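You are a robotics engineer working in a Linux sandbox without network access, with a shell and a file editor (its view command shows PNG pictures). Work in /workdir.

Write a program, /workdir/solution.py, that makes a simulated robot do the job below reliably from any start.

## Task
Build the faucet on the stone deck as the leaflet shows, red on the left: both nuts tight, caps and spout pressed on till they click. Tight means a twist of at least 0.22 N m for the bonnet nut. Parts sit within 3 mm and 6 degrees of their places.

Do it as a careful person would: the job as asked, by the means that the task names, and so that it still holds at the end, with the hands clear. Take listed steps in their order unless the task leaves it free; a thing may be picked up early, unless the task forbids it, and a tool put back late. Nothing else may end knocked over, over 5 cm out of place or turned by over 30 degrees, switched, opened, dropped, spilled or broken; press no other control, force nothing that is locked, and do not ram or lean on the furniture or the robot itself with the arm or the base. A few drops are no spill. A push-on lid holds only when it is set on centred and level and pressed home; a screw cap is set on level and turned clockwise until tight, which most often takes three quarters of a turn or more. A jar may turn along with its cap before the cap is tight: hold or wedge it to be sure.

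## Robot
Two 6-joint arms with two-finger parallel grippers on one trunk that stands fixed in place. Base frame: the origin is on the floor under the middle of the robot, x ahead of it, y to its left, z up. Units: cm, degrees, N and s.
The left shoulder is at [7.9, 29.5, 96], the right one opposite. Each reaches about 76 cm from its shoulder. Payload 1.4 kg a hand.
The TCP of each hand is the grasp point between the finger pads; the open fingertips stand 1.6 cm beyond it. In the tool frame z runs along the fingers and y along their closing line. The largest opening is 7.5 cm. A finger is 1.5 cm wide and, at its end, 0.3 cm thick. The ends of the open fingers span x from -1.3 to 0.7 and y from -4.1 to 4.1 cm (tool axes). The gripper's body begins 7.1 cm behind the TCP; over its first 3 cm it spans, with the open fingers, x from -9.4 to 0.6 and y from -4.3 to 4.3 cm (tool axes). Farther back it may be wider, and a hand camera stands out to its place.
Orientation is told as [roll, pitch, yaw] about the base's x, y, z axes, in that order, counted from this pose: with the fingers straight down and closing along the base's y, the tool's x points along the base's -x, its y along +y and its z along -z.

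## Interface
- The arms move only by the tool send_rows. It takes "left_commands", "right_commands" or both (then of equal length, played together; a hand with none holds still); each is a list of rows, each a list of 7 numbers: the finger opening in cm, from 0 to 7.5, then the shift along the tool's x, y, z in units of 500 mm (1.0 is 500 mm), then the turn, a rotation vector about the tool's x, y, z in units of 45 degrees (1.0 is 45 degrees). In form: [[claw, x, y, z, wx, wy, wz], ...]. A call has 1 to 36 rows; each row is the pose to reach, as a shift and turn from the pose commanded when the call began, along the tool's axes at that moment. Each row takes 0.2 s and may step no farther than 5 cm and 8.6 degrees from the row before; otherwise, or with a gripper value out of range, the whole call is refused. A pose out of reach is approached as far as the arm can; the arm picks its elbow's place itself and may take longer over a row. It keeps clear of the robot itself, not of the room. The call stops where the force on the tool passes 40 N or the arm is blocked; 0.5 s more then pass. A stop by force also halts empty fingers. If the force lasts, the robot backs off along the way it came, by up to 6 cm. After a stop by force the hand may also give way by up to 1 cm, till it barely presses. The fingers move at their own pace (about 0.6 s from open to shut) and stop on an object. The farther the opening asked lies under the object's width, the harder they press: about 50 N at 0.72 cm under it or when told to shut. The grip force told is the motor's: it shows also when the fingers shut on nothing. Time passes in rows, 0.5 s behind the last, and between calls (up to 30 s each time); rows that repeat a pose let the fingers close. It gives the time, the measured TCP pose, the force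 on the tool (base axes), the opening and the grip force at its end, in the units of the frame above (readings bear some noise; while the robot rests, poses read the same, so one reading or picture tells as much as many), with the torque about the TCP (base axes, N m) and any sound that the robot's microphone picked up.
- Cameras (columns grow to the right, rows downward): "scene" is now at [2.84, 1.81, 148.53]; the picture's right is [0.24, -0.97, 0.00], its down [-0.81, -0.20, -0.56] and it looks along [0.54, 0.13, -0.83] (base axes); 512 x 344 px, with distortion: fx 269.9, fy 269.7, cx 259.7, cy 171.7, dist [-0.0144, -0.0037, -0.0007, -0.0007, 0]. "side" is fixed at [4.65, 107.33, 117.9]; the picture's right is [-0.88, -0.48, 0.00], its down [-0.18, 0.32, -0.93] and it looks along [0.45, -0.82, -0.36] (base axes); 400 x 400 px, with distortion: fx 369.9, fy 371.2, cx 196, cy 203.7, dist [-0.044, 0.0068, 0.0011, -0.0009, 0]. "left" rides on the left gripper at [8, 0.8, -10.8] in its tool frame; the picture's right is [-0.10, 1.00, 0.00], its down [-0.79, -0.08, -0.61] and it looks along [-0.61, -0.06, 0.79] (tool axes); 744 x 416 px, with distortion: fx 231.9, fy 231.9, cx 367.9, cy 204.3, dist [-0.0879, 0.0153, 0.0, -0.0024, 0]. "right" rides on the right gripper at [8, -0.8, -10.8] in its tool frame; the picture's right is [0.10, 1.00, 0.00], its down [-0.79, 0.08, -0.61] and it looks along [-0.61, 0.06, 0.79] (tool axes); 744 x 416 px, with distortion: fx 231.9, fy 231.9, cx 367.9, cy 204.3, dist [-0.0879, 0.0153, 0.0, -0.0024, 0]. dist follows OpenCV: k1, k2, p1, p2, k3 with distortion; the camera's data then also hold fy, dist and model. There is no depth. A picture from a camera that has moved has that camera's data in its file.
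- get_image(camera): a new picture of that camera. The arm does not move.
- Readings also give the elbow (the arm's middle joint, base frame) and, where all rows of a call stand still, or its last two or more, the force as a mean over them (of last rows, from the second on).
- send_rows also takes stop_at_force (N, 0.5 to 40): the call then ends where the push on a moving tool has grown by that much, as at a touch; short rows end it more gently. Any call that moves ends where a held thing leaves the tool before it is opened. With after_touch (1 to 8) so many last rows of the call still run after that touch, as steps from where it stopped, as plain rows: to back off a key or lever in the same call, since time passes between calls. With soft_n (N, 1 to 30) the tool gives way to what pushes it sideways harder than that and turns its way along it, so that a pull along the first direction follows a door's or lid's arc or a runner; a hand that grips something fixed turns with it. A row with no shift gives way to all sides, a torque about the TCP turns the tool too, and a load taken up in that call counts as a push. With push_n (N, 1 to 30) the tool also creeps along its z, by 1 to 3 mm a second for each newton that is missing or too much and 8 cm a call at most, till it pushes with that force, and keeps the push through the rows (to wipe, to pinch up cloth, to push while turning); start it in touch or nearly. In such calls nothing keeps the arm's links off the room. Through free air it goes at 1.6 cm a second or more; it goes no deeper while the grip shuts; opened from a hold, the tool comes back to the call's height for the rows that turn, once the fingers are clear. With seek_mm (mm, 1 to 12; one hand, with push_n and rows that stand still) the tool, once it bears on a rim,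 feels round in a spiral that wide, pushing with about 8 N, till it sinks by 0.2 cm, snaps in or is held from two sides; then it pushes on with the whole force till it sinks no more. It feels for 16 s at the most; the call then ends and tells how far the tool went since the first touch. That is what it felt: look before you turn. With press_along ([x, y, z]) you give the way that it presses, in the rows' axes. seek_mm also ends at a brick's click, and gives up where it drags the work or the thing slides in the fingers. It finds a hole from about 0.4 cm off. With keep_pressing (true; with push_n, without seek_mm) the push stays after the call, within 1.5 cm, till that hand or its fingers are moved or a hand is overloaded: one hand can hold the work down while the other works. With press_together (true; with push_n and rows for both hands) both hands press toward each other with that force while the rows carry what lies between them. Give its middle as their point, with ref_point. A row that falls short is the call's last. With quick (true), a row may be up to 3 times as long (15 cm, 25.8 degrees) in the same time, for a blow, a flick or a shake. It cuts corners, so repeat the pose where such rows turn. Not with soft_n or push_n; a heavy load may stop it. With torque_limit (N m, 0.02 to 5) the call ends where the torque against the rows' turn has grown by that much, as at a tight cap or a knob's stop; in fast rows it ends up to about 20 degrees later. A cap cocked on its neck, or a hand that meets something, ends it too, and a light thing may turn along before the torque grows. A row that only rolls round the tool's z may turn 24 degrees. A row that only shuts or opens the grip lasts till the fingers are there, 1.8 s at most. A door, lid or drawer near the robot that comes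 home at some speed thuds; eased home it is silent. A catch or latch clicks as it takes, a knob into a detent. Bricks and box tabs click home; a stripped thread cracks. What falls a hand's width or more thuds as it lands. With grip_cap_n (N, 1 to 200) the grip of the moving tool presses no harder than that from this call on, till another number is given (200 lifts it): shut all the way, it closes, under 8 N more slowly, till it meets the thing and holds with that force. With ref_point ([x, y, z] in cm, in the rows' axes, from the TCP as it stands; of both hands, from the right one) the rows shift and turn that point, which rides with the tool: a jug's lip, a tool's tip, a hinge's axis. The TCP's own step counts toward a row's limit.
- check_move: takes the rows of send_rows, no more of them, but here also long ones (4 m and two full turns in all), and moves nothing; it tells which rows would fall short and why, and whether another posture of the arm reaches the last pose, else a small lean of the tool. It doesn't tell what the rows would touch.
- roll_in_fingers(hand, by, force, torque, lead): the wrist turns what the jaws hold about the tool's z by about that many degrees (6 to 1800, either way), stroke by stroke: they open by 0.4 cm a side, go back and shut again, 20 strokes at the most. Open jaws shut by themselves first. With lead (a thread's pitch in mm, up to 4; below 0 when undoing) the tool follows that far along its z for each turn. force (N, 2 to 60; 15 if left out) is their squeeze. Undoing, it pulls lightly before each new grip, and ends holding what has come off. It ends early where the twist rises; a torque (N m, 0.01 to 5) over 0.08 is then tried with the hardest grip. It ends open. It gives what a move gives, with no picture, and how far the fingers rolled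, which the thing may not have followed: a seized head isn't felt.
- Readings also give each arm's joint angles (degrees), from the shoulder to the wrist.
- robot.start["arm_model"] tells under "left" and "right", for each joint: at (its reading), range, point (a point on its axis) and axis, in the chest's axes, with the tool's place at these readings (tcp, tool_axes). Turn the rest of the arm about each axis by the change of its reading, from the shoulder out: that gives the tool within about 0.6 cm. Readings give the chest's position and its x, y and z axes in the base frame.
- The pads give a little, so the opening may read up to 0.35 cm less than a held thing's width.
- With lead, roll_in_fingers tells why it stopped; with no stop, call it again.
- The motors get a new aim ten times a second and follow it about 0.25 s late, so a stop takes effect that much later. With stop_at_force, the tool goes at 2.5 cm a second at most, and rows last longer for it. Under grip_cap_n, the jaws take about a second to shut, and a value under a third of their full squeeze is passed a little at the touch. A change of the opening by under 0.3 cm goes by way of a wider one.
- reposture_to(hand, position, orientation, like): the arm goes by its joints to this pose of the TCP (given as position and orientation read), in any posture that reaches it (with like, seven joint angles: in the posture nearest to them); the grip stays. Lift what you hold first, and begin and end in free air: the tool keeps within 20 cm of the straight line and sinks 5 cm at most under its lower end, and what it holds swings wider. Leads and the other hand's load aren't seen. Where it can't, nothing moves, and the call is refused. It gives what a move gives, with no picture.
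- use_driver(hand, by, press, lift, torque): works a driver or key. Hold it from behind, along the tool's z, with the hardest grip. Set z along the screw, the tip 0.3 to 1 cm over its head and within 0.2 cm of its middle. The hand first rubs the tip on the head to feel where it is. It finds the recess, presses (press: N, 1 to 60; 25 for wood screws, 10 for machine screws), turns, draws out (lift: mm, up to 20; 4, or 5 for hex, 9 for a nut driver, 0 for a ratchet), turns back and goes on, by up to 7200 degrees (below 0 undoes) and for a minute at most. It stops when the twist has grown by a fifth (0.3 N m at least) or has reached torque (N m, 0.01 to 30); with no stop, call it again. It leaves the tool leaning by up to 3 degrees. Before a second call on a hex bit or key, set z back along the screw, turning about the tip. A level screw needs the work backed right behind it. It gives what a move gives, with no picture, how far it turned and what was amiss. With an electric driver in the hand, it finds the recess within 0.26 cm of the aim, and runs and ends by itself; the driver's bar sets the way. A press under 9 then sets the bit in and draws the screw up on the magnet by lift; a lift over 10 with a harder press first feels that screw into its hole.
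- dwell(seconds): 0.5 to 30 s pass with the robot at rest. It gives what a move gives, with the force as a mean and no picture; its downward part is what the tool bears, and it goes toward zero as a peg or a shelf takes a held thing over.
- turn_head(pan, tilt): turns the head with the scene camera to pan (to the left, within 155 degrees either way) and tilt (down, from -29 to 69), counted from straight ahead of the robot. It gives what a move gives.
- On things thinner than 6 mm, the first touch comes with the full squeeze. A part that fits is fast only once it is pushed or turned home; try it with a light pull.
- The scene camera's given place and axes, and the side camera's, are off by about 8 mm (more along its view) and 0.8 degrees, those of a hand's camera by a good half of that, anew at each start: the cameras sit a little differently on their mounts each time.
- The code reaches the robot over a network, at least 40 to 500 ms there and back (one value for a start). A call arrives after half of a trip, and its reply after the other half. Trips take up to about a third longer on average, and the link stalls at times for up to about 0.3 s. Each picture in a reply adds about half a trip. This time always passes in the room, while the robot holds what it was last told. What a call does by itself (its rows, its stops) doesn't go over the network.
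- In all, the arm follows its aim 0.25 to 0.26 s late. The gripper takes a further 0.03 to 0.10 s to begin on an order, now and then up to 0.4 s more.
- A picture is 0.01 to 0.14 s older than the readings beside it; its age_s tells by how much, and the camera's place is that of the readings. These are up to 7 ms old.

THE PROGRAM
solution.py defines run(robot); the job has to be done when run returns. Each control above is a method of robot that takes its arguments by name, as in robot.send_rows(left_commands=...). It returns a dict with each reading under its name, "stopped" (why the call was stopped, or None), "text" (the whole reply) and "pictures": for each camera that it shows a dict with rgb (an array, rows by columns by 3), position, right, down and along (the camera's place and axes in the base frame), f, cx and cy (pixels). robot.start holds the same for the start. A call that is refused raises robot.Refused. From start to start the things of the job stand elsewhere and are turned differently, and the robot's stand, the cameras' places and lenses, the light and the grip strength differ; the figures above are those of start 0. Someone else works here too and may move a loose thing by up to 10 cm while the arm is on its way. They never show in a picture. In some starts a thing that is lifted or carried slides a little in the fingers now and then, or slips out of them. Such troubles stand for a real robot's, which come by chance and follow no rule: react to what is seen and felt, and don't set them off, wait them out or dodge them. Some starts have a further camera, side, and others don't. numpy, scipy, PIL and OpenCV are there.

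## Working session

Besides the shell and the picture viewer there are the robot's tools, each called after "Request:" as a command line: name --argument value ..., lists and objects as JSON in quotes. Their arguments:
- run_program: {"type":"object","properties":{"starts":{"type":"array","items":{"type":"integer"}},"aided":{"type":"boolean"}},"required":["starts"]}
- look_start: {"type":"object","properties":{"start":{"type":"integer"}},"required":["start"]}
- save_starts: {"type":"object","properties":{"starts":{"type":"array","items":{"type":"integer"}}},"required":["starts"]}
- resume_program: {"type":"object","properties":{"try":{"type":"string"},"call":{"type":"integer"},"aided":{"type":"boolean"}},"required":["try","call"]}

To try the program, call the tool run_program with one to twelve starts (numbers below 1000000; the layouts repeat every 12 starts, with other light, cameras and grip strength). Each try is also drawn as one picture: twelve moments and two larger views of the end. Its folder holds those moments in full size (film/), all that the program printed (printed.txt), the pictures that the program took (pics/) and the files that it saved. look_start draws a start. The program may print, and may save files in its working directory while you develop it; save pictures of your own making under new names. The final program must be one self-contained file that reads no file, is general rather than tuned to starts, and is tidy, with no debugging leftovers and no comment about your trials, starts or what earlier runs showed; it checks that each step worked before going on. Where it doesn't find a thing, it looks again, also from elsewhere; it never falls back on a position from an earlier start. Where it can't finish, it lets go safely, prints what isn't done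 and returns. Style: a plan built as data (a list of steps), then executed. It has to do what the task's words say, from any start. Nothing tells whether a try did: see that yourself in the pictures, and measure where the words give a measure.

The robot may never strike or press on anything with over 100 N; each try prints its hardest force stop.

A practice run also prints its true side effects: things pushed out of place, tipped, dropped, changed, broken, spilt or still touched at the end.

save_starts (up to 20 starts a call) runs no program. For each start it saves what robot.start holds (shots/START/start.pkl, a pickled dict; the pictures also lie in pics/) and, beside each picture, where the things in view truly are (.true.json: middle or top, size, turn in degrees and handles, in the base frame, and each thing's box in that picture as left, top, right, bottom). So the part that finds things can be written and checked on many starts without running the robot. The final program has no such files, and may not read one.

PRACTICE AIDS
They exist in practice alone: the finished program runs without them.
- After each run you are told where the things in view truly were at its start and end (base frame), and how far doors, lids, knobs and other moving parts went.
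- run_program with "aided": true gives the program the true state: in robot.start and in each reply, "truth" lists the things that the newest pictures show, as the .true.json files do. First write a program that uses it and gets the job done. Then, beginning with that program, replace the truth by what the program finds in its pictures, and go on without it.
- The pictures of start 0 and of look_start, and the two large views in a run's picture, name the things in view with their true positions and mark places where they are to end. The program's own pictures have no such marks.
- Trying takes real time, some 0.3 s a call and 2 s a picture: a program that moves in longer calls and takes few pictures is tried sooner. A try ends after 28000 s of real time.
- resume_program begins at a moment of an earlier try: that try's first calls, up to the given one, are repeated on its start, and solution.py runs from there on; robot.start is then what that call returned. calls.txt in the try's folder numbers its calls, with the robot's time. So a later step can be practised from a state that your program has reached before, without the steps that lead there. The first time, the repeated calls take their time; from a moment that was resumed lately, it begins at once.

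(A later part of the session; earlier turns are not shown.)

```bash
cd /workdir && cat src/85_planning.py
```

```text
# ----------------------------------------------------------------------------------------------
# Planning: which arm takes a part in which way, and how the hand gets there.
# ----------------------------------------------------------------------------------------------

LEANS = (12, 22, 30, 36, 41, 45, 49, 52, 56, 60, 65, 71, 78)
SPIN_STEP = 7.5
SPINS = np.arange(0, 360, SPIN_STEP)
SPUN = np.array([upright(0, spin) for spin in SPINS])


@dataclass
class Hold:
    """An arm with its grip, spun about the part's axis. The open hand comes from above, or head on."""
    side: str
    grip: Grip
    spin: float
    head_on: bool = False

    def hand(self, part, back=0.0):
        pose = part @ upright(0, self.spin) @ self.grip.pose
        return shifted(pose, back * self.way(pose))

    def way(self, hand):
        return -hand[:3, 2] if self.head_on else Z

    def clear(self, thing, part):
        """How far back along that way the fingers are clear of the thing, which has the pose part."""
        top = apply(part, thing.kind.shape.skin)[:, 2].max()
        return 1 + (thing.kind.radius + 1 if self.head_on else top - apply(self.hand(part), FINGER_END)[2])


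def grips_for(thing):
    grips = [replace(grip, lean=lean) for grip in thing.kind.grips for lean in LEANS]
    for waist, bite in itertools.product(thing.kind.waists if thing.fallen else (), (0.25, 0.55, 0.9)):
        if waist.width / 6 < bite < waist.width / 1.5:
            grips += [replace(waist, lean=lean, bite=bite, cost=waist.cost + 4 - 2 * bite) for lean in range(-175, 180, 10)]
    return grips


def clearances(obstacles, side, poses, balls):
    """For each pose of the hand and each of its balls: the room to the obstacles, and the height over the bench.
    The last ball also stands for the rest of the arm."""
    poses = np.array(poses)
    points = balls[:, :3] @ poses[:, :3, :3].transpose(0, 2, 1) + poses[:, None, :3, 3]
    room = obstacles.distance(points) - balls[:, 3]
    room[:, -1] = np.minimum(room[:, -1], obstacles.distance(links(side, poses)).min(1) - LINK_RADIUS)
    return room, points[..., 2] - balls[:, 3] - BENCH_Z


class Site:
    """A pose of a part, and what it costs to hold it there and up to rise over it: by side, grip and spin.
    The costs begin as the arms' strain; the want of room is added for those that are examined."""

    def __init__(self, scene, thing, grips, pose, taking, rise=1.5):
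        self.scene, self.thing, self.grips, self.pose, self.taking = scene, thing, grips, pose, taking
        self.floor = scene.floor(apply(pose, Z * thing.kind.height / 2), slab=False) - BENCH_Z
        self.examined = {}
        hands = pose @ SPUN @ np.array([grip.pose for grip in grips])[:, None]
        lowest = (hands[..., 2, :3] @ HAND_CORNERS.T).min(-1) + hands[..., 2, 3] - BENCH_Z
        costs = 0.8 * np.arccos(np.clip(-hands[..., 2, 2], -1, 1)) ** 2 + 4 * abs(hands[..., 2, 1])
        costs[(lowest < self.floor - 0.3) | (abs(hands[..., 2, 1]) > 0.5)] = np.inf
        for row, grip in zip(costs, grips):
            row += taking * grip.cost
            if taking and grip.spins:
                row[~np.isin(SPINS, grip.spins)] = np.inf
        self.costs, fit = np.array([costs, costs]), np.isfinite(costs)
        for table, side in zip(self.costs, SIDES):
            table[fit] += np.maximum(strain(side, hands[fit]), strain(side, frame(Z * rise) @ hands[fit]))

    @cached_property
    def others(self):
        return self.scene.solids([self.thing], lambda other, foot: other.kind.large or norm(foot - self.pose[:3, 3]) < 38)

    @cached_property
    def own(self):
        return self.thing.shape.moved(self.pose)

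    def examine(self, index):
        """The hold at this index, with its cost made final."""
        if index not in self.examined:
            side, grip = SIDES[index[0]], self.grips[index[1]]
            holds = [Hold(side, grip, SPINS[index[2]], head_on) for head_on in (False, True)]
            costs = [self.crowding(holds[0], self.others, grip.width, (grip.width + grip.opening) / 2, grip.opening)]
            if grip.bite and clearances(self.own, side, [holds[0].hand(self.pose)], hand_balls(side, grip.width))[0].min() < -0.15:
                costs = [np.inf]
            if (self.taking or grip.bite) and np.isfinite(costs[0]):
                costs = [costs[0] + self.crowding(holds[0], self.own, grip.opening),
                         costs[0] + self.crowding(holds[1], self.own + self.others, grip.opening) + 0.3]
            self.costs[index] += min(costs)
            self.examined[index] = holds[np.argmin(costs)]
        return self.examined[index]

    def crowding(self, hold, obstacles, *gaps):
        balls, poses = hand_balls(hold.side, *gaps), np.array([hold.hand(self.pose, back) for back in (0, 1, 2.2, 3.6, 5.2, 7)])
        room, height = clearances(obstacles, hold.side, poses, balls)
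        room, height, tips = room.min(0), height.min(0) - self.floor, balls[:, 2] > -1.5
        rest = min(room[~tips].min(), height[~tips].min())
        if min(room[tips].min(), height[tips].min() + 0.15) < 0.03 or rest < 0.1 or leeway(solve(hold.side, poses)[0]).min() < 3:
            return np.inf
        return 6 * max(0.8 - room[tips].min(), 0) ** 2 + 2 * max(1.3 - rest, 0) ** 2


def cheapest(totals, needs, bound):
    """The cheapest entry of a table of costs whose first axes are side and grip, examining only what it must.
    totals gives a part of the table, needs the sites and indices that an entry rests on."""
    table = totals(...)
    while table.min() < bound:
        entry = np.unravel_index(table.argmin(), table.shape)
        fresh = [(site, index) for site, index in needs(*entry) if index not in site.examined]
        if not fresh:
            return table.min(), entry, [site.examine(index) for site, index in needs(*entry)]
        fresh[0][0].examine(fresh[0][1])
        table[entry[:2]] = totals(entry[:2])
    return np.inf, None, [None, None]


def best_carry(source, target, misfit, bound=40):
    """The cheapest holds at the two sites with one arm and grip. misfit is the cost by the change of spin."""
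    turned = misfit[(np.arange(len(SPINS)) - np.arange(len(SPINS))[:, None]) % len(SPINS)]
    cost, _, holds = cheapest(lambda where: source.costs[where][..., None] + 1.3 * target.costs[where][..., None, :] + turned,
                              lambda side, grip, i, j: [(source, (side, grip, i)), (target, (side, grip, j))], min(bound, 40))
    return cost, *holds


def misfits(kind, swivels=False):
    """What it costs to set a part down turned by each spin from the way it should be."""
    off = abs(wrap(SPINS, kind.period)) if kind.period else 0 * SPINS
    return np.where(off < 1, 0, 5 + off / 40 if swivels else np.inf)


def free_spots(scene, thing):
    """Open places on the slab and on or between the trays, where a part can be put down: the roomiest first."""
    spots = grid(*WORK_AREA, 1.5).reshape(-1, 3)
    corners = [apply(scene.pose(other), (*((SLAB_HALF if other is scene.deck else TRAY_HALF) - 3) * signs, 0))[:2]
               for other in scene.known([scene.deck, *scene.trays]) for signs in itertools.product((-1, 1), repeat=2)]
    spots = spots[(np.c_[spots[:, :2], np.ones(len(spots))] @ ConvexHull(corners).equations.T).max(1) < 0]
    spots[:, 2] = scene.floor(spots)
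    around = scene.floor(spots[:, None] + (thing.kind.radius + 1) * SPUN[::6, :3, 0])
    spots = spots[(around == spots[:, 2:]).all(1)]
    room, chosen = scene.room(spots, scene.solids([thing])) - thing.kind.radius, []
    while room.max(initial=0) > 1.5:
        chosen.append(spots[room.argmax()])
        room[norm(spots - chosen[-1]) < 7] = 0
    return chosen


@dataclass(eq=False)
class Stop:
    """A place on a part's way: where it is let go, and where it is then taken up again."""
    put: Site
    take: Site
    rest: np.ndarray
    cost: float


def stops_for(scene, thing, grips):
    """The ways to put a part down on the bench. A fallen one may also be laid down, or let go tilted."""
    kind, others = thing.kind, scene.solids([thing])
    ways = [(rest, 0) for rest in kind.rests if rest is UPRIGHT or thing.fallen and Thing(kind, rest).lying]
    ways += [(UPRIGHT, tilt) for tilt in kind.tilts if thing.fallen]
    for spot in free_spots(scene, thing):
        standing = Site(scene, thing, grips, frame(spot), True)
        for rest, tilt in ways:
            level = rest is UPRIGHT and not tilt
            for yaw in np.arange(0, kind.period or 1, 15) if level else np.arange(0, 360, 30):
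                pose = upright(spot, yaw) @ frame(R=turn(Y * tilt)) @ rest
                pose[2, 3] += spot[2] - apply(pose, kind.shape.skin)[:, 2].min()
                skin = apply(pose, kind.shape.skin)
                if (scene.floor(skin) == spot[2]).all() and scene.room(skin * (1, 1, 0) + Z * spot[2], others).min() > 1:
                    same = rest is UPRIGHT and not kind.period
                    take = standing if same else Site(scene, thing, grips, upright(spot, yaw) @ rest, True)
                    yield Stop(Site(scene, thing, grips, pose, False), take, rest, 3 if level else 5 + tilt / 20)


@dataclass
class Leg:
    """One carry of a part: to its seat, or else to a stop on the way."""
    cost: float
    take: Hold
    put: Hold
    stop: Stop = None


def plan_leg(scene, thing, pose, seat, rise):
    """The next carry of a part from this pose toward its seat. It makes stops if that is easier, or the only way."""
    def least(site, onward):
        return (site.costs.min(-1) + onward).min()

    def search(source, depth, bound):
        best = Leg(*best_carry(source, target, misfits(thing.kind, thing.kind is SPOUT), bound))
        hopes = {stop: least(source, arriving[stop]) + to_go[depth - 1][stop] for stop in stops} if depth else {}
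        for stop in sorted(hopes, key=hopes.get)[:30]:
            room = min(best.cost, bound) - stop.cost - to_go[depth - 1][stop]
            cost, take, put = best_carry(source, stop.put, misfits(thing.kind), room)
            if take:
                cost += stop.cost + search(stop.take, depth - 1, min(best.cost, bound) - cost - stop.cost).cost
                best = min(best, Leg(cost, take, put, stop), key=lambda leg: leg.cost)
        return best

    grips = grips_for(thing)
    start, target = Site(scene, thing, grips, pose, True), Site(scene, thing, grips, seat, False, rise)
    leg = search(start, 0, 40)
    if leg.cost > 9 and examine_best(start):
        stops = list(stops_for(scene, thing, grips))
        arriving = {stop: 1.3 * stop.put.costs.min(-1) + stop.cost for stop in stops}
        onward, to_go = 1.3 * target.costs.min(-1), []
        for depth in range(1, 4 if thing.fallen else 2):
            to_go.append({stop: least(stop.take, onward) for stop in stops})
            onward = np.min([onward] + [arriving[stop] + to_go[-1][stop] for stop in stops], axis=0)
            if depth == 1 or not leg.take:
                leg = search(start, depth, 40 + 20 * depth)
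    if leg.take and not leg.take.grip.bite:
        leg.put = replace(leg.put, head_on=leg.take.head_on)
    return leg if leg.take else None


def examine_best(site, bound=40):
    """The easiest hold at a site, if there is one."""
    return cheapest(lambda where: site.costs[where].copy(), lambda *index: [(site, index)], bound)[2][0]


@dataclass
class Hook:
    """Shut fingertips, turned on edge, that reach into the top of a part."""
    side: str
    lean: float
    roll: float

    def hand(self, top):
        out = outward(self.side, top)
        R = leaning(heading(out), self.lean) @ turn(Z * self.roll)
        return frame(top + 0.4 * out - R @ FINGER_END, R)


def plan_drag(scene, thing, seat, rise):
    """A hook, and the shortest slide with it that takes a part to where it can be gripped."""
    kind, foot, others = thing.kind, scene.foot(thing), scene.solids([thing])
    hooks = [Hook(*choice) for choice in itertools.product(SIDES, (40, 45, 50, 56, 62, 68), (90, -90))]
    least_room = min(kind.radius + 0.8, scene.room(foot, others) - 0.1)
    for length, way in itertools.product(np.arange(3, 31, 3), SPUN[::2, :3, 0]):
        slides = np.outer(np.arange(0, length + 1), way)
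        if way[0] > 0.1 or np.ptp(scene.floor(foot + slides)) or scene.room(foot + slides, others).min() < least_room:
            continue
        if not examine_best(Site(scene, thing, grips_for(thing), frame(foot + slides[-1]), True), 5 + length / 6):
            continue
        costs = []
        for hook in hooks:
            poses = np.array([shifted(hook.hand(foot + Z * kind.height), slide) for slide in (Z * 2, *slides)])
            balls = hand_balls(hook.side, 0.0)
            room = np.minimum(*clearances(others, hook.side, poses, balls)).min()
            costs.append(strain(hook.side, poses).max() + (2 * max(1.5 - room, 0) ** 2 if room > 0.2 else np.inf))
        if min(costs) < np.inf and plan_leg(scene, thing, frame(foot + slides[-1]), seat, rise):
            return hooks[np.argmin(costs)], slides[-1] + 0.5 * way
    return None, None


def plan_stroke(scene, thing, wanted):
    """A hold on a part that sits on its post, and how much of the wanted turn can be made from it."""
    pose = scene.pose(thing)
    source, swept = (Site(scene, thing, grips_for(thing), pose, taking) for taking in (True, False))
    steps = np.arange(round(min(abs(wanted), 120) / SPIN_STEP) + 1)
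    passed = (np.arange(len(SPINS))[:, None] + int(np.sign(wanted)) * steps) % len(SPINS)
    shortfall = 5 * steps[-1] / (steps + 1e-3) + 2 * (steps < steps[-1])
    _, entry, holds = cheapest(
        lambda where: np.maximum(source.costs[where][..., None], np.maximum.accumulate(swept.costs[where][..., passed], -1)) + shortfall,
        lambda side, grip, i, k: [(source, (side, grip, i))] + [(swept, (side, grip, j)) for j in passed[i, k:0:-1]], 40)
    if entry and (entry[-1] < steps[-1] or abs(wanted) > 120):
        wanted = math.copysign(entry[-1] * SPIN_STEP, wanted)
    return holds[0], wanted


def plan_way(obstacles, side, start, goal, balls):
    """Straight stretches from start to goal that keep clear: as few and as low as will do. None if there are none."""
    def room(poses):
        return np.minimum(*clearances(obstacles, side, poses, balls)).min(1)

    ends, best = room([start, goal]), (-0.8, None)
    q_start, spare_start = solve(side, start)
    for by_home, rise in itertools.product((False, True), (None, 0, 3, 6, 10, 15, 21)):
        stops, level = [start, goal], max(start[2, 3], goal[2, 3]) + (rise or 0)
        if rise is not None:
            stops[1:1] = [within_reach(side, shifted(end, Z * (level - end[2, 3]))) if level > end[2, 3] + 0.5 else None for end in stops]
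        if by_home:
            stops.insert(len(stops) // 2, polar(side, heading(outward(side, (start + goal)[:3, 3] / 2)), 40, level, 25))
        stops = [stop for stop in stops if stop is not None]
        poses = np.array([pose for a, b in zip(stops, stops[1:]) for pose in line(a, b)])
        q, spare = solve(side, poses)
        if spare.min() > min(0.7, spare_start - 0.04) and leeway(q).min() > min(2, leeway(q_start) - 1):
            wanted = [end - 0.2 + 0.3 * norm((poses[:, :3, 3] - pose[:3, 3])[:, :2]) for end, pose in zip(ends, (start, goal))]
            spare_room = (room(poses) - np.minimum(3.0, np.minimum(*wanted))).min()
            if spare_room > 0:
                return stops[1:]
            best = max(best, (spare_room, stops[1:]), key=lambda option: option[0])
    return best[1]
```

```bash
cd /workdir && cat src/90_worker.py src/92_fitter.py src/99_plan.py
```

```text
# ----------------------------------------------------------------------------------------------
# The worker: moving about, looking, taking things and letting them go.
# ----------------------------------------------------------------------------------------------

PARKED = {side: polar(side, -50 * MIRROR[side], 28, 101, 12) for side in SIDES}
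# For each round of looking about: the head's turn, and each hand's lookouts as bearing, radius and lean.
ROUNDS = ((0, {"left": ((25, 36, 10), (-5, 44, 15), (-30, 36, 5)), "right": ((-15, 36, 10), (15, 44, 15), (40, 40, 5))}),
          (20, {"left": ((20, 52, 25), (0, 55, 30), (-18, 52, 25)), "right": ((-10, 50, 25), (15, 55, 30), (35, 55, 30))}),
          (-25, {"left": ((55, 34, 0), (5, 28, 0), (-45, 32, 0)), "right": ((-35, 32, 0), (0, 28, 0), (45, 30, 0))}))
SHOVED = spread((0.7, 0.7, 0.05), (1, 1, 8))


class Worker:
    def __init__(self, robot):
        self.robot, self.scene = robot, Scene()
        self.arms = {side: Arm(robot, self.scene.belief, side) for side in SIDES}
        self.out = set(SIDES)  # the arms that are not parked
        self.holds = {}  # how each arm has its fingers round a thing
        self.origins = {}  # where each thing was last picked up
        self.unseen = set()  # the things that were not where the last picture should have shown them
        self.head = robot.start["head pan, tilt"]

    def held(self, arm):
        return next((thing for thing in self.scene.parts if thing.holder is arm), None)

    def checked(self, arm, stopped):
        """Make sure that a move went through, and that what the hand held is still in it."""
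        thing = self.held(arm)
        if thing and arm.gap < 0.15 + (self.holds[arm].grip.width - 0.6) * bool(stopped):
            self.scene.forget(thing)
            raise Mishap(f"the {thing.kind.name} slipped out of the fingers")
        if stopped:
            raise Mishap(stopped)

    def move(self, arm, goal, pace=2.5):
        self.checked(arm, arm.glide(goal, pace))

    def body(self, arm):
        """Balls that fill the hand and what it holds."""
        thing = self.held(arm)
        if not thing:
            return hand_balls(arm.side, round(arm.gap, 1), arm.claw)
        skin = apply(self.scene.belief.poses[thing], thing.shape.skin)
        return np.vstack([np.c_[skin, np.full(len(skin), 0.1)], hand_balls(arm.side, round(arm.gap, 1))])

    def travel(self, arm, goal):
        arm.find_aim()
        stops = plan_way(self.scene.solids([self.held(arm)]), arm.side, arm.hand().pose, goal, self.body(arm))
        if stops is None:
            raise Mishap(f"the {arm.side} hand has no clear way")
        for stop in stops:
            self.move(arm, stop, 3.5 if self.held(arm) else 4.5)

    def creep(self, arm, miss, way, backs):
        """Close in on a goal, coming against this way. miss tells the shift that is still to go."""
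        for back in backs:
            self.checked(arm, arm.nudge(miss() + back * way, rows=2))
        for _ in range(3):
            if norm(cross(miss(), way)) > 0.1:
                self.checked(arm, arm.nudge(miss() + backs[-1] * way, rows=2))

    def park(self, *sides):
        for side in SIDES:
            if side in sides and side in self.out:
                self.travel(self.arms[side], PARKED[side])
                self.out.remove(side)

    def employ(self, side):
        """That arm, with the other out of its way."""
        self.park(*set(SIDES) - {side})
        self.out.add(side)
        return self.arms[side]

    def upset(self, thing):
        """How the thing may have shifted unseen."""
        if isinstance(thing.holder, Arm):
            held = self.scene.belief.poses[thing]
            about_pads = carry(frame(PAD - held[:3, 3]))
            return about_pads @ spread((0.4, 0.02, 0.4), (0.3, 8, 0.3)) @ about_pads.T + spread((0, 0, 0.3), 0, held[:3, :3])
        if thing is self.scene.deck:
            return spread((0.5, 0.5, 0.01), (0.05, 0.05, 1.5))
        if thing.fitted:
            return spread(0, (0, 0, 12)) if thing.kind.period else None
        return SHOVED

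    def study(self, shot, things):
        for thing in self.scene.known(things):
            seen = self.scene.observe(shot, thing, self.upset(thing))
            if seen is not None:
                (self.unseen.discard if seen else self.unseen.add)(thing)

    def look(self, arm, *things):
        """Take a picture from the hand, and mend from it what is believed of these things."""
        shot = Shot(arm.look(), arm, arm.q, arm.gap)
        self.study(shot, things)
        return shot

    def look_out(self, arm, bearing, radius, lean, height=98):
        arm.claw, obstacles = FULLY_OPEN, self.scene.solids()
        lookouts = [within_reach(arm.side, polar(arm.side, bearing, radius, height + rise, lean)) for rise in (0, 3, 6, 9)]
        room = clearances(obstacles, arm.side, lookouts, self.body(arm))[0].min(1)
        self.travel(arm, lookouts[np.minimum(room, 3).argmax()])
        shot = self.look(arm)
        self.scene.calibrate(shot)
        return shot

    def look_round(self, point):
        """Two shots of the surroundings of a point."""
        side = min(SIDES, key=lambda side: norm(point - SHOULDER[side]) - 8 * (side in self.out))
        arm, radius = self.employ(side), np.clip(norm((point - SHOULDER[side])[:2]) - 8, 28, 55)
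        shots = [self.look_out(arm, heading(outward(side, point)) + aside, radius, max(0, 1.5 * (radius - 36)), 94)
                 for aside in (-8, 8)]
        for shot in shots:
            self.study(shot, [self.scene.deck, *self.scene.trays])
        return shots

    def look_from_head(self, pan):
        self.park(*SIDES)
        self.robot.turn_head(pan=self.head[0] + pan, tilt=self.head[1])
        shot = Shot(View(self.robot.get_image(camera="scene")["pictures"]["scene"]))
        belief, pose = self.scene.belief, shot.view.pose
        belief.assign("head", belief.fixed(pose), spread((0.7, 0.7, 1.2), 0.7, pose[:3, :3]))
        return shot

    def survey(self, things):
        """Look over the whole bench, from ever new places, till these things are found.
        As one part may have been taken for another, each further round judges the untouched ones anew."""
        scene, earlier = self.scene, []
        for pan, lookouts in ROUNDS:
            fresh = [self.look_out(self.employ(side), *lookout) for side in SIDES for lookout in lookouts[side]]
            shots = [self.look_from_head(pan), *fresh, *earlier]
            for shot, thing in itertools.product(shots, scene.known([scene.deck, *scene.trays])):
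                scene.observe(shot, thing)
            for thing in scene.known(scene.parts + scene.rings) if earlier else ():
                if thing.on_stand:
                    del scene.belief.poses[thing]
            if scene.find([scene.deck], shots):
                scene.find(scene.trays, shots)
                scene.find(scene.parts + scene.rings, shots)
            if scene.known(things) == things:
                return
            earlier = fresh
        raise Mishap("cannot find the " + ", ".join(thing.kind.name for thing in things if not scene.known([thing])))

    def confirm(self, arm, thing, *others):
        """Look whether the thing is still where the hand is heading."""
        before = self.scene.foot(thing)
        self.unseen.discard(thing)
        self.look(arm, *others, thing)
        if thing in self.unseen and not thing.fitted:
            self.scene.give_up(thing)
            raise Mishap(f"the {thing.kind.name} is not where it was")
        if norm(self.scene.foot(thing) - before) > 1.5:
            raise Mishap(f"the {thing.kind.name} has moved")

    def neighbours(self, thing):
        scene = self.scene
        return [other for other in scene.known()
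                if other is not thing and (other.kind.large or norm(scene.foot(other) - scene.foot(thing)) < 14)]

    def approach(self, thing, hold):
        """Bring the open hand round the thing."""
        def goal(back=0.0):
            return hold.hand(scene.pose(thing), back)

        scene, arm = self.scene, self.employ(hold.side)
        arm.claw = hold.grip.opening
        self.travel(arm, within_reach(arm.side, goal(hold.clear(thing, scene.pose(thing)) + 2.5), 1.5))
        self.holds[arm] = hold
        self.confirm(arm, thing, *self.neighbours(thing))
        self.move(arm, goal(2.0))
        self.confirm(arm, thing)
        self.creep(arm, lambda: (goal() - arm.hand().pose)[:3, 3], hold.way(goal()), (1.2, 0.6, 0.25, 0.0))
        tips = apply(goal(), FINGER_END)
        if tips[2] < scene.floor(tips) + 0.2:
            arm.press(2, 4)
        return arm

    def shut(self, arm, thing):
        arm.grip(0.0, grip_cap_n=thing.kind.squeeze)
        if not -0.55 < arm.gap - self.holds[arm].grip.width < 0.3 or arm.gap < 0.15:
            if thing in self.unseen or not thing.fitted:
                self.scene.give_up(thing)
            raise Mishap(f"the fingers missed the {thing.kind.name}")

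    def pick_up(self, thing, hold):
        scene, arm = self.scene, self.approach(thing, hold)
        self.shut(arm, thing)
        self.origins[thing] = scene.pose(thing)
        if thing.on_stand:
            scene.empty_stands += thing.kind.stand.moved(scene.pose(thing))
            thing.on_stand = False
        scene.pinch(thing, arm, apply(hold.hand(np.eye(4)), PAD))
        self.move(arm, within_reach(arm.side, shifted(arm.hand().pose, Z * 4), 1.0), 2.0)
        self.look(arm, thing)

    def withdraw(self, arm, thing):
        """Open the fingers and draw them clear of the thing."""
        hold, hand = self.holds.pop(arm), arm.hand().pose
        arm.grip(hold.grip.opening)
        for back in (2.0, hold.clear(thing, self.scene.pose(thing)) + 1.0):
            self.move(arm, within_reach(arm.side, shifted(hand, hold.way(hand) * back), 1.0))

    def hand_for(self, arm, hold, target):
        """The hand's pose that brings what it holds to the target, spun about the target's axis as the hold has it."""
        thing = self.held(arm)
        hand = inverse(self.scene.belief.poses[thing])
        spin = wrap(heading(hold.hand(np.eye(4))[:3, 1]) - heading(hand[:3, 1]))
        if thing.kind.period and abs(wrap(spin, thing.kind.period)) < 6:
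            spin -= wrap(spin, thing.kind.period)
        self.holds[arm] = replace(self.holds[arm], head_on=hold.head_on)
        return target @ upright(0, spin) @ hand

    def set_down(self, arm, hold, pose, rest):
        """Let go of the held thing in this pose. Unless it then stands as it was put, it has to be found again."""
        thing, scene = self.held(arm), self.scene
        self.travel(arm, within_reach(arm.side, self.hand_for(arm, hold, shifted(pose, Z * 3.5)), 1.5))
        self.look(arm, scene.deck, thing)
        self.move(arm, self.hand_for(arm, hold, shifted(pose, Z * 0.6)), 1.5)
        arm.press(3, 6)
        thing.rest = rest
        scene.settle(thing, scene.pose(thing))
        self.withdraw(arm, thing)
        if pose[2, 2] < 0.99:
            scene.forget(thing)

    def drag(self, thing, hook, slide):
        """Slide a hollow thing along with the fingertips in its top."""
        def goal(over=0.0):
            return hook.hand(scene.foot(thing) + Z * (thing.kind.height + over))

        scene, arm = self.scene, self.employ(hook.side)
        arm.claw = 0.0
        self.travel(arm, within_reach(arm.side, goal(5), 1.5))
        self.confirm(arm, thing, *self.neighbours(thing))
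        self.move(arm, within_reach(arm.side, goal(2), 0.9), 1.0)
        self.confirm(arm, thing)
        self.creep(arm, lambda: (goal() - arm.hand().pose)[:3, 3], Z, (1.2, 0.7, 0.35))
        arm.press(2, 5)
        before = arm.hand().pose
        arm.nudge(slide, rows=min(36, math.ceil(norm(slide) / 0.4)), push_n=2, press_along=(-before[2, :3]).tolist())
        scene.settle(thing, shifted(scene.pose(thing), (arm.hand().pose - before)[:3, 3]))
        scene.forget(thing)
        self.move(arm, within_reach(arm.side, shifted(arm.hand().pose, Z * 3), 1.0), 1.0)

    def recover(self):
        """After a mishap: lift what is still held, and draw empty hands clear."""
        for arm, hold in list(self.holds.items()):
            arm.find_aim()
            hand = arm.hand().pose
            if not self.held(arm):
                arm.grip(self.holds.pop(arm).grip.opening)
            arm.glide(within_reach(arm.side, shifted(hand, (Z if self.held(arm) else hold.way(hand)) * 6), 1.5), 2.0)

    def stand_clear(self):
        """Put back what is still held, and park the arms."""
        for arm in self.arms.values():
            thing = self.held(arm)
            if thing:
                self.set_down(arm, self.holds[arm], self.origins[thing], thing.rest)
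        self.park(*SIDES)


# ----------------------------------------------------------------------------------------------
# The fitter: the steps that the plan is made of.
# ----------------------------------------------------------------------------------------------

@dataclass(frozen=True)
class Seat:
    """How a part goes onto its post. Heights are those of its foot over the slab."""
    height: float
    entry: float  # here it is level with the top of what it goes onto
    mouth: float  # here the close fit begins
    force: float
    click_forces: tuple = ()  # if it has to click: what to try after the first force


CAP_SEAT = Seat(7.0, 7.72, 7.72, 5, (10, 16))
SEATS = {RED_CARTRIDGE: Seat(0.0, 2.1, 2.1, 9), BLUE_CARTRIDGE: Seat(0.0, 2.1, 2.1, 9), NUT: Seat(1.6, 7.72, 4.8, 6),
         TALL_BASE: Seat(0.0, 7.72, 3.6, 7), HANDLE: Seat(4.8, 7.72, 7.72, 8), RED_CAP: CAP_SEAT, BLUE_CAP: CAP_SEAT,
         GASKET: Seat(0.0, 5.8, 5.8, 4), LOW_BASE: Seat(0.5, 5.8, 5.8, 6), ROD: Seat(0.0, 3.1, 3.1, 4),
         ROD_CAP: Seat(8.4, 9.4, 9.4, 4, (9, 15)), SPOUT: Seat(2.6, 5.8, 5.8, 8, (14, 21, 28))}
CORES = RED_CARTRIDGE, BLUE_CARTRIDGE, ROD  # the parts that others are threaded onto
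TIGHT, TIGHT_HEIGHT = 0.5, 1.2  # N m as read, with the wrist's friction in it; where a nut then sits
SQUARE = 3.0  # degrees
SINKING = 0.022  # cm that the hand's reading sinks for each N that it presses
MOST_CARRIES = 7


class Fitter(Worker):
    def __init__(self, robot):
        super().__init__(robot)
        self.parts = {}  # by kind and post
        self.leg = None

    def part(self, kind, post):
        """The part that goes there. Of two alike, each goes to the post on its side."""
        if (kind, post) not in self.parts:
            deck = self.scene.pose(self.scene.deck)
            free = [thing for thing in self.scene.parts if thing.kind is kind and thing not in self.parts.values()]
            self.parts[kind, post] = max(self.scene.known(free), default=free[0],
                                         key=lambda thing: POSTS[post][1] * deck[:3, 1] @ self.scene.foot(thing))
        return self.parts[kind, post]

    def stack(self, post):
        """The parts that are on the post."""
        return [thing for (_, its_post), thing in self.parts.items() if its_post == post and thing.fitted]

    def bearer(self, kind, post):
        """What such a part is fitted to: the cartridge or rod in the post, or else the deck."""
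        return next((thing for thing in self.stack(post) if thing.kind in CORES and kind not in CORES), self.scene.deck)

    def on_axis(self, kind, post, height):
        """The pose of such a part at this height on the post, leaning as its bearer does."""
        deck, bearer = self.scene.pose(self.scene.deck), self.bearer(kind, post)
        if bearer is self.scene.deck:
            return deck @ on_post(post, height)
        core = self.scene.belief.poses[bearer]
        return deck @ frame(apply(core, Z * height), turn_onto(Z, core[:3, 2]))

    def on_deck(self, thing):
        """The height of the thing's foot over the slab, and how far it is turned from its proper way."""
        pose = inverse(self.scene.pose(self.scene.deck)) @ self.scene.pose(thing)
        return pose[2, 3] - SLAB_TOP, wrap(heading(pose[:3, 0]), thing.kind.period) if thing.kind.period else 0.0

    def clicked(self, post):
        """Whether the last sound that was heard while a hand was at this post was that of clicking on."""
        back = inverse(self.scene.pose(self.scene.deck))
        sounds = sorted((sound for arm in self.arms.values() for sound in arm.sounds), key=lambda sound: sound[0])
        words = [word for _, place, word in sounds if post == min(POSTS, key=lambda at: norm(apply(back, place)[:2] - POSTS[at]))]
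        return words[-1:] == ["snap"]

    def mount(self, thing, post, height, yaw, seated=None):
        """The part is on its post: at this height, or down on its seat."""
        scene, seated = self.scene, seated or SEATS[thing.kind].height
        drop, bearer = max(height - seated, 0) / 2, self.bearer(thing.kind, post)
        pose = inverse(scene.pose(bearer)) @ self.on_axis(thing.kind, post, seated + drop) @ upright(0, yaw)
        thing.holder, thing.rest, thing.on_stand = bearer, UPRIGHT, False
        scene.belief.assign(thing, scene.belief.fixed(pose), spread((0.04, 0.04, 0.12 + drop), (1, 1, 4)))

    def leave(self, arm, thing, post, height, yaw):
        """Let go of a part on its post, and look how it sits."""
        self.mount(thing, post, height, yaw)
        self.withdraw(arm, thing)
        self.look(arm, self.scene.deck, *self.stack(post))

    def find_all(self):
        self.survey([self.scene.deck, *self.scene.parts])

    def search(self, thing, post):
        """Find a part whose place is unknown: first on its post and round where it was last seen."""
        scene, kind = self.scene, thing.kind
        if thing in scene.last_seen:
            near, seat = scene.last_seen[thing], self.on_axis(kind, post, SEATS[kind].height)
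            shots = self.look_round(near)
            if norm((near - seat[:3, 3])[:2]) < 3 and not scene.distrust(kind, seat):
                for yaw in np.arange(0, kind.period or 1, 15):
                    self.mount(thing, post, SEATS[kind].height + 1, yaw)
                    if all(scene.match(shot, thing, scene.estimate(thing))[0].score > kind.faint for shot in shots):
                        self.study(shots[0], [thing])
                        return self.unseen.add(thing)
                scene.forget(thing)
            if scene.find([thing], shots, (near[:2] - 18, near[:2] + 18)):
                return
        self.survey([thing])

    def fit(self, kind, post):
        scene, seat, thing = self.scene, SEATS[kind], self.part(kind, post)
        for _ in range(MOST_CARRIES):
            if not scene.known([thing]):
                self.search(thing, post)
            if thing.fitted:
                return
            if not thing.holder:
                lowest = seat.height + kind.raised
                goal = self.on_axis(kind, post, lowest), seat.entry + 1 - lowest
                self.leg = plan_leg(scene, thing, scene.pose(thing), *goal)
                if not self.leg:
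                    hook, slide = plan_drag(scene, thing, *goal) if kind.hollow and not thing.fallen else (None, None)
                    if not hook:
                        scene.give_up(thing)
                        raise Mishap(f"the {kind.name} is out of reach")
                    self.drag(thing, hook, slide)
                    continue
                self.pick_up(thing, self.leg.take)
            if self.leg.stop:
                self.set_down(thing.holder, self.leg.put, self.leg.stop.put.pose, self.leg.stop.rest)
            else:
                self.insert(thing.holder, self.leg.put, post)
        raise Mishap(f"the {kind.name} does not get to its place")

    def insert(self, arm, hold, post):
        def hand(height):
            return self.hand_for(arm, hold, self.on_axis(thing.kind, post, height))

        def miss(height):
            return lambda: self.on_axis(thing.kind, post, height)[:3, 3] - scene.foot(thing)

        def stuck():
            return self.on_deck(thing)[0] + SINKING * seat.force > seat.mouth - 0.35 and not self.clicked(post)

        scene, thing = self.scene, self.held(arm)
        seat, watched = SEATS[thing.kind], (scene.deck, *self.stack(post), thing)
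        self.travel(arm, within_reach(arm.side, hand(seat.entry + 3.5), 1.5))
        self.look(arm, *watched)
        self.move(arm, hand(seat.entry + 1.4), 1.0)
        self.look(arm, *watched)
        self.creep(arm, miss(seat.entry), Z, (0.9, 0.6, 0.35))
        self.look(arm, *watched)
        self.creep(arm, miss(seat.mouth), Z, np.arange(0.2, seat.entry - seat.mouth + 0.21, 0.7)[::-1])
        arm.press(seat.force, 6 + round((seat.mouth - seat.height) * 3.5))
        if stuck():
            arm.press(max(seat.force, 8), 5, seek_mm=4)
        self.checked(arm, stuck() and f"the {thing.kind.name} does not go on")
        height, yaw = self.on_deck(thing)
        if seat.click_forces and abs(yaw) < SQUARE:
            self.click(arm, seat, post)
        self.leave(arm, thing, post, height + SINKING * seat.force, yaw)

    def click(self, arm, seat, post):
        """Press ever harder till it clicks. The joints give way outward under a load, so the push leans toward
        the shoulder. Then ease off: fingers that open under a load spring and knock the part off again."""
        way = unit(-Z - 0.3 * outward(arm.side, arm.hand().pose[:3, 3]))
        for force in seat.click_forces:
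            if not self.clicked(post):
                arm.press(force, 6, way)
        arm.press(1, 8)

    def regrip(self, thing, angle=0.0):
        """Bring a hand round a part on its post. Gives the arm, and how much of this turn it can make."""
        hold, stroke = plan_stroke(self.scene, thing, angle)
        if not hold:
            raise Mishap(f"the {thing.kind.name} is out of reach")
        return self.approach(thing, hold), stroke

    def press_home(self, kind, post):
        """Unless a part has clicked, or is seen to be down on its seat, press it again."""
        def home(play):
            return self.clicked(post) if seat.click_forces else self.on_deck(thing)[0] < seat.height + play

        self.fit(kind, post)
        seat, thing = SEATS[kind], self.part(kind, post)
        if home(0.25) and (seat.click_forces or thing not in self.unseen):
            return
        arm, _ = self.regrip(thing)
        self.shut(arm, thing)
        arm.press(seat.force, 8)
        self.click(arm, replace(seat, click_forces=seat.click_forces or (14,)), post)
        self.leave(arm, thing, post, *self.on_deck(thing))
        if not home(0.4):
            raise Mishap(f"the {kind.name} does not go home")

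    def swing(self, arm, pose, angle, **options):
        """Turn the hand round the axis of this pose, till it is that far from where its hold has it."""
        hold = self.holds[arm]
        now = wrap(hand_yaw(arm.hand().pose) - hand_yaw(hold.hand(pose)))
        angles = np.linspace(now, angle, math.ceil(abs(angle - now) / 8) + 2)[1:]
        return arm.follow([arm.joints_for(hold.hand(pose @ upright(0, a))) for a in angles], **options)

    def tighten(self, kind, post):
        def twist():
            return (arm.torque + cross(arm.hand().pose[:3, 3] - pose[:3, 3], arm.force) / 100)[2]

        self.fit(kind, post)
        nut = self.part(kind, post)
        (arm, stroke), pose = self.regrip(nut, -360), self.scene.pose(nut)
        for _ in range(round(1800 / -stroke)):
            self.shut(arm, nut)
            stopped = self.swing(arm, pose, stroke, torque_limit=0.15)
            for _ in range(5 * bool(stopped)):
                if twist() < TIGHT:
                    arm.nudge(0 * Z, -4 * Z, pose[:3, 3], rest=2)
            if twist() >= TIGHT:
                self.mount(nut, post, TIGHT_HEIGHT, 0.0, TIGHT_HEIGHT)
                return self.withdraw(arm, nut)
            arm.grip(self.holds[arm].grip.opening)
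            arm.find_aim()
            pose = shifted(pose, Z * stroke / 3600)
            self.checked(arm, self.swing(arm, pose, 0.0))
        raise Mishap("the nut does not get tight")

    def square(self, kind, post):
        """Turn a part on its post till it points the proper way."""
        self.fit(kind, post)
        thing = self.part(kind, post)
        for _ in range(5):
            if abs(self.on_deck(thing)[1]) < SQUARE:
                return
            arm, stroke = self.regrip(thing, -self.on_deck(thing)[1])
            self.shut(arm, thing)
            (height, yaw), before = self.on_deck(thing), hand_yaw(arm.hand().pose)
            self.swing(arm, self.scene.pose(thing), stroke, torque_limit=0.5)
            self.leave(arm, thing, post, height, yaw + hand_yaw(arm.hand().pose) - before)
        raise Mishap(f"the {kind.name} does not turn into line")

    def inspect(self):
        for shot in self.look_round(self.scene.foot(self.scene.deck)):
            self.study(shot, self.parts.values())


# ----------------------------------------------------------------------------------------------
# The plan, in the leaflet's order. A step that finds its work done only checks it.
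# ----------------------------------------------------------------------------------------------

def steps(actions, *parts):
    return [(action, kind, post) for kind, post in parts for action in actions.split()]


def pair(hot, cold=None):
    return (hot, "hot"), (cold or hot, "cold")


PLAN = [
    ("find_all",),
    *steps("fit press_home", *pair(RED_CARTRIDGE, BLUE_CARTRIDGE)),
    *steps("fit press_home tighten", *pair(NUT)),
    *steps("fit press_home", *pair(TALL_BASE)),
    *steps("fit press_home square", *pair(HANDLE)),
    *steps("fit press_home", *pair(RED_CAP, BLUE_CAP)),
    *steps("fit press_home", (GASKET, "shank"), (LOW_BASE, "shank"), (ROD, "guide"), (ROD_CAP, "guide")),
    *steps("fit square press_home", (SPOUT, "shank")),
    ("inspect",),
    *steps("square", *pair(HANDLE), (SPOUT, "shank")),
    *steps("press_home", *pair(RED_CAP, BLUE_CAP), (ROD_CAP, "guide"), (SPOUT, "shank")),
]
TRIES = 7


def describe(step):
    return " ".join(getattr(word, "name", word) for word in step)


def carry_out(fitter, step):
    """Tells whether the step was done."""
    for attempt in range(TRIES):
        try:
            if attempt:
                fitter.recover()
            getattr(fitter, step[0])(*step[1:])
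            return True
        except (Mishap, fitter.robot.Refused) as mishap:
            print(f"{describe(step)}: {mishap}")
    return False


def run(robot):
    fitter = Fitter(robot)
    left = list(itertools.dropwhile(lambda step: carry_out(fitter, step), PLAN))
    if left:
        with contextlib.suppress(Mishap, robot.Refused):
            fitter.recover()
    carry_out(fitter, ("stand_clear",))
    print("Not done: " + "; ".join(map(describe, left)) if left else "The faucet is built.")
```

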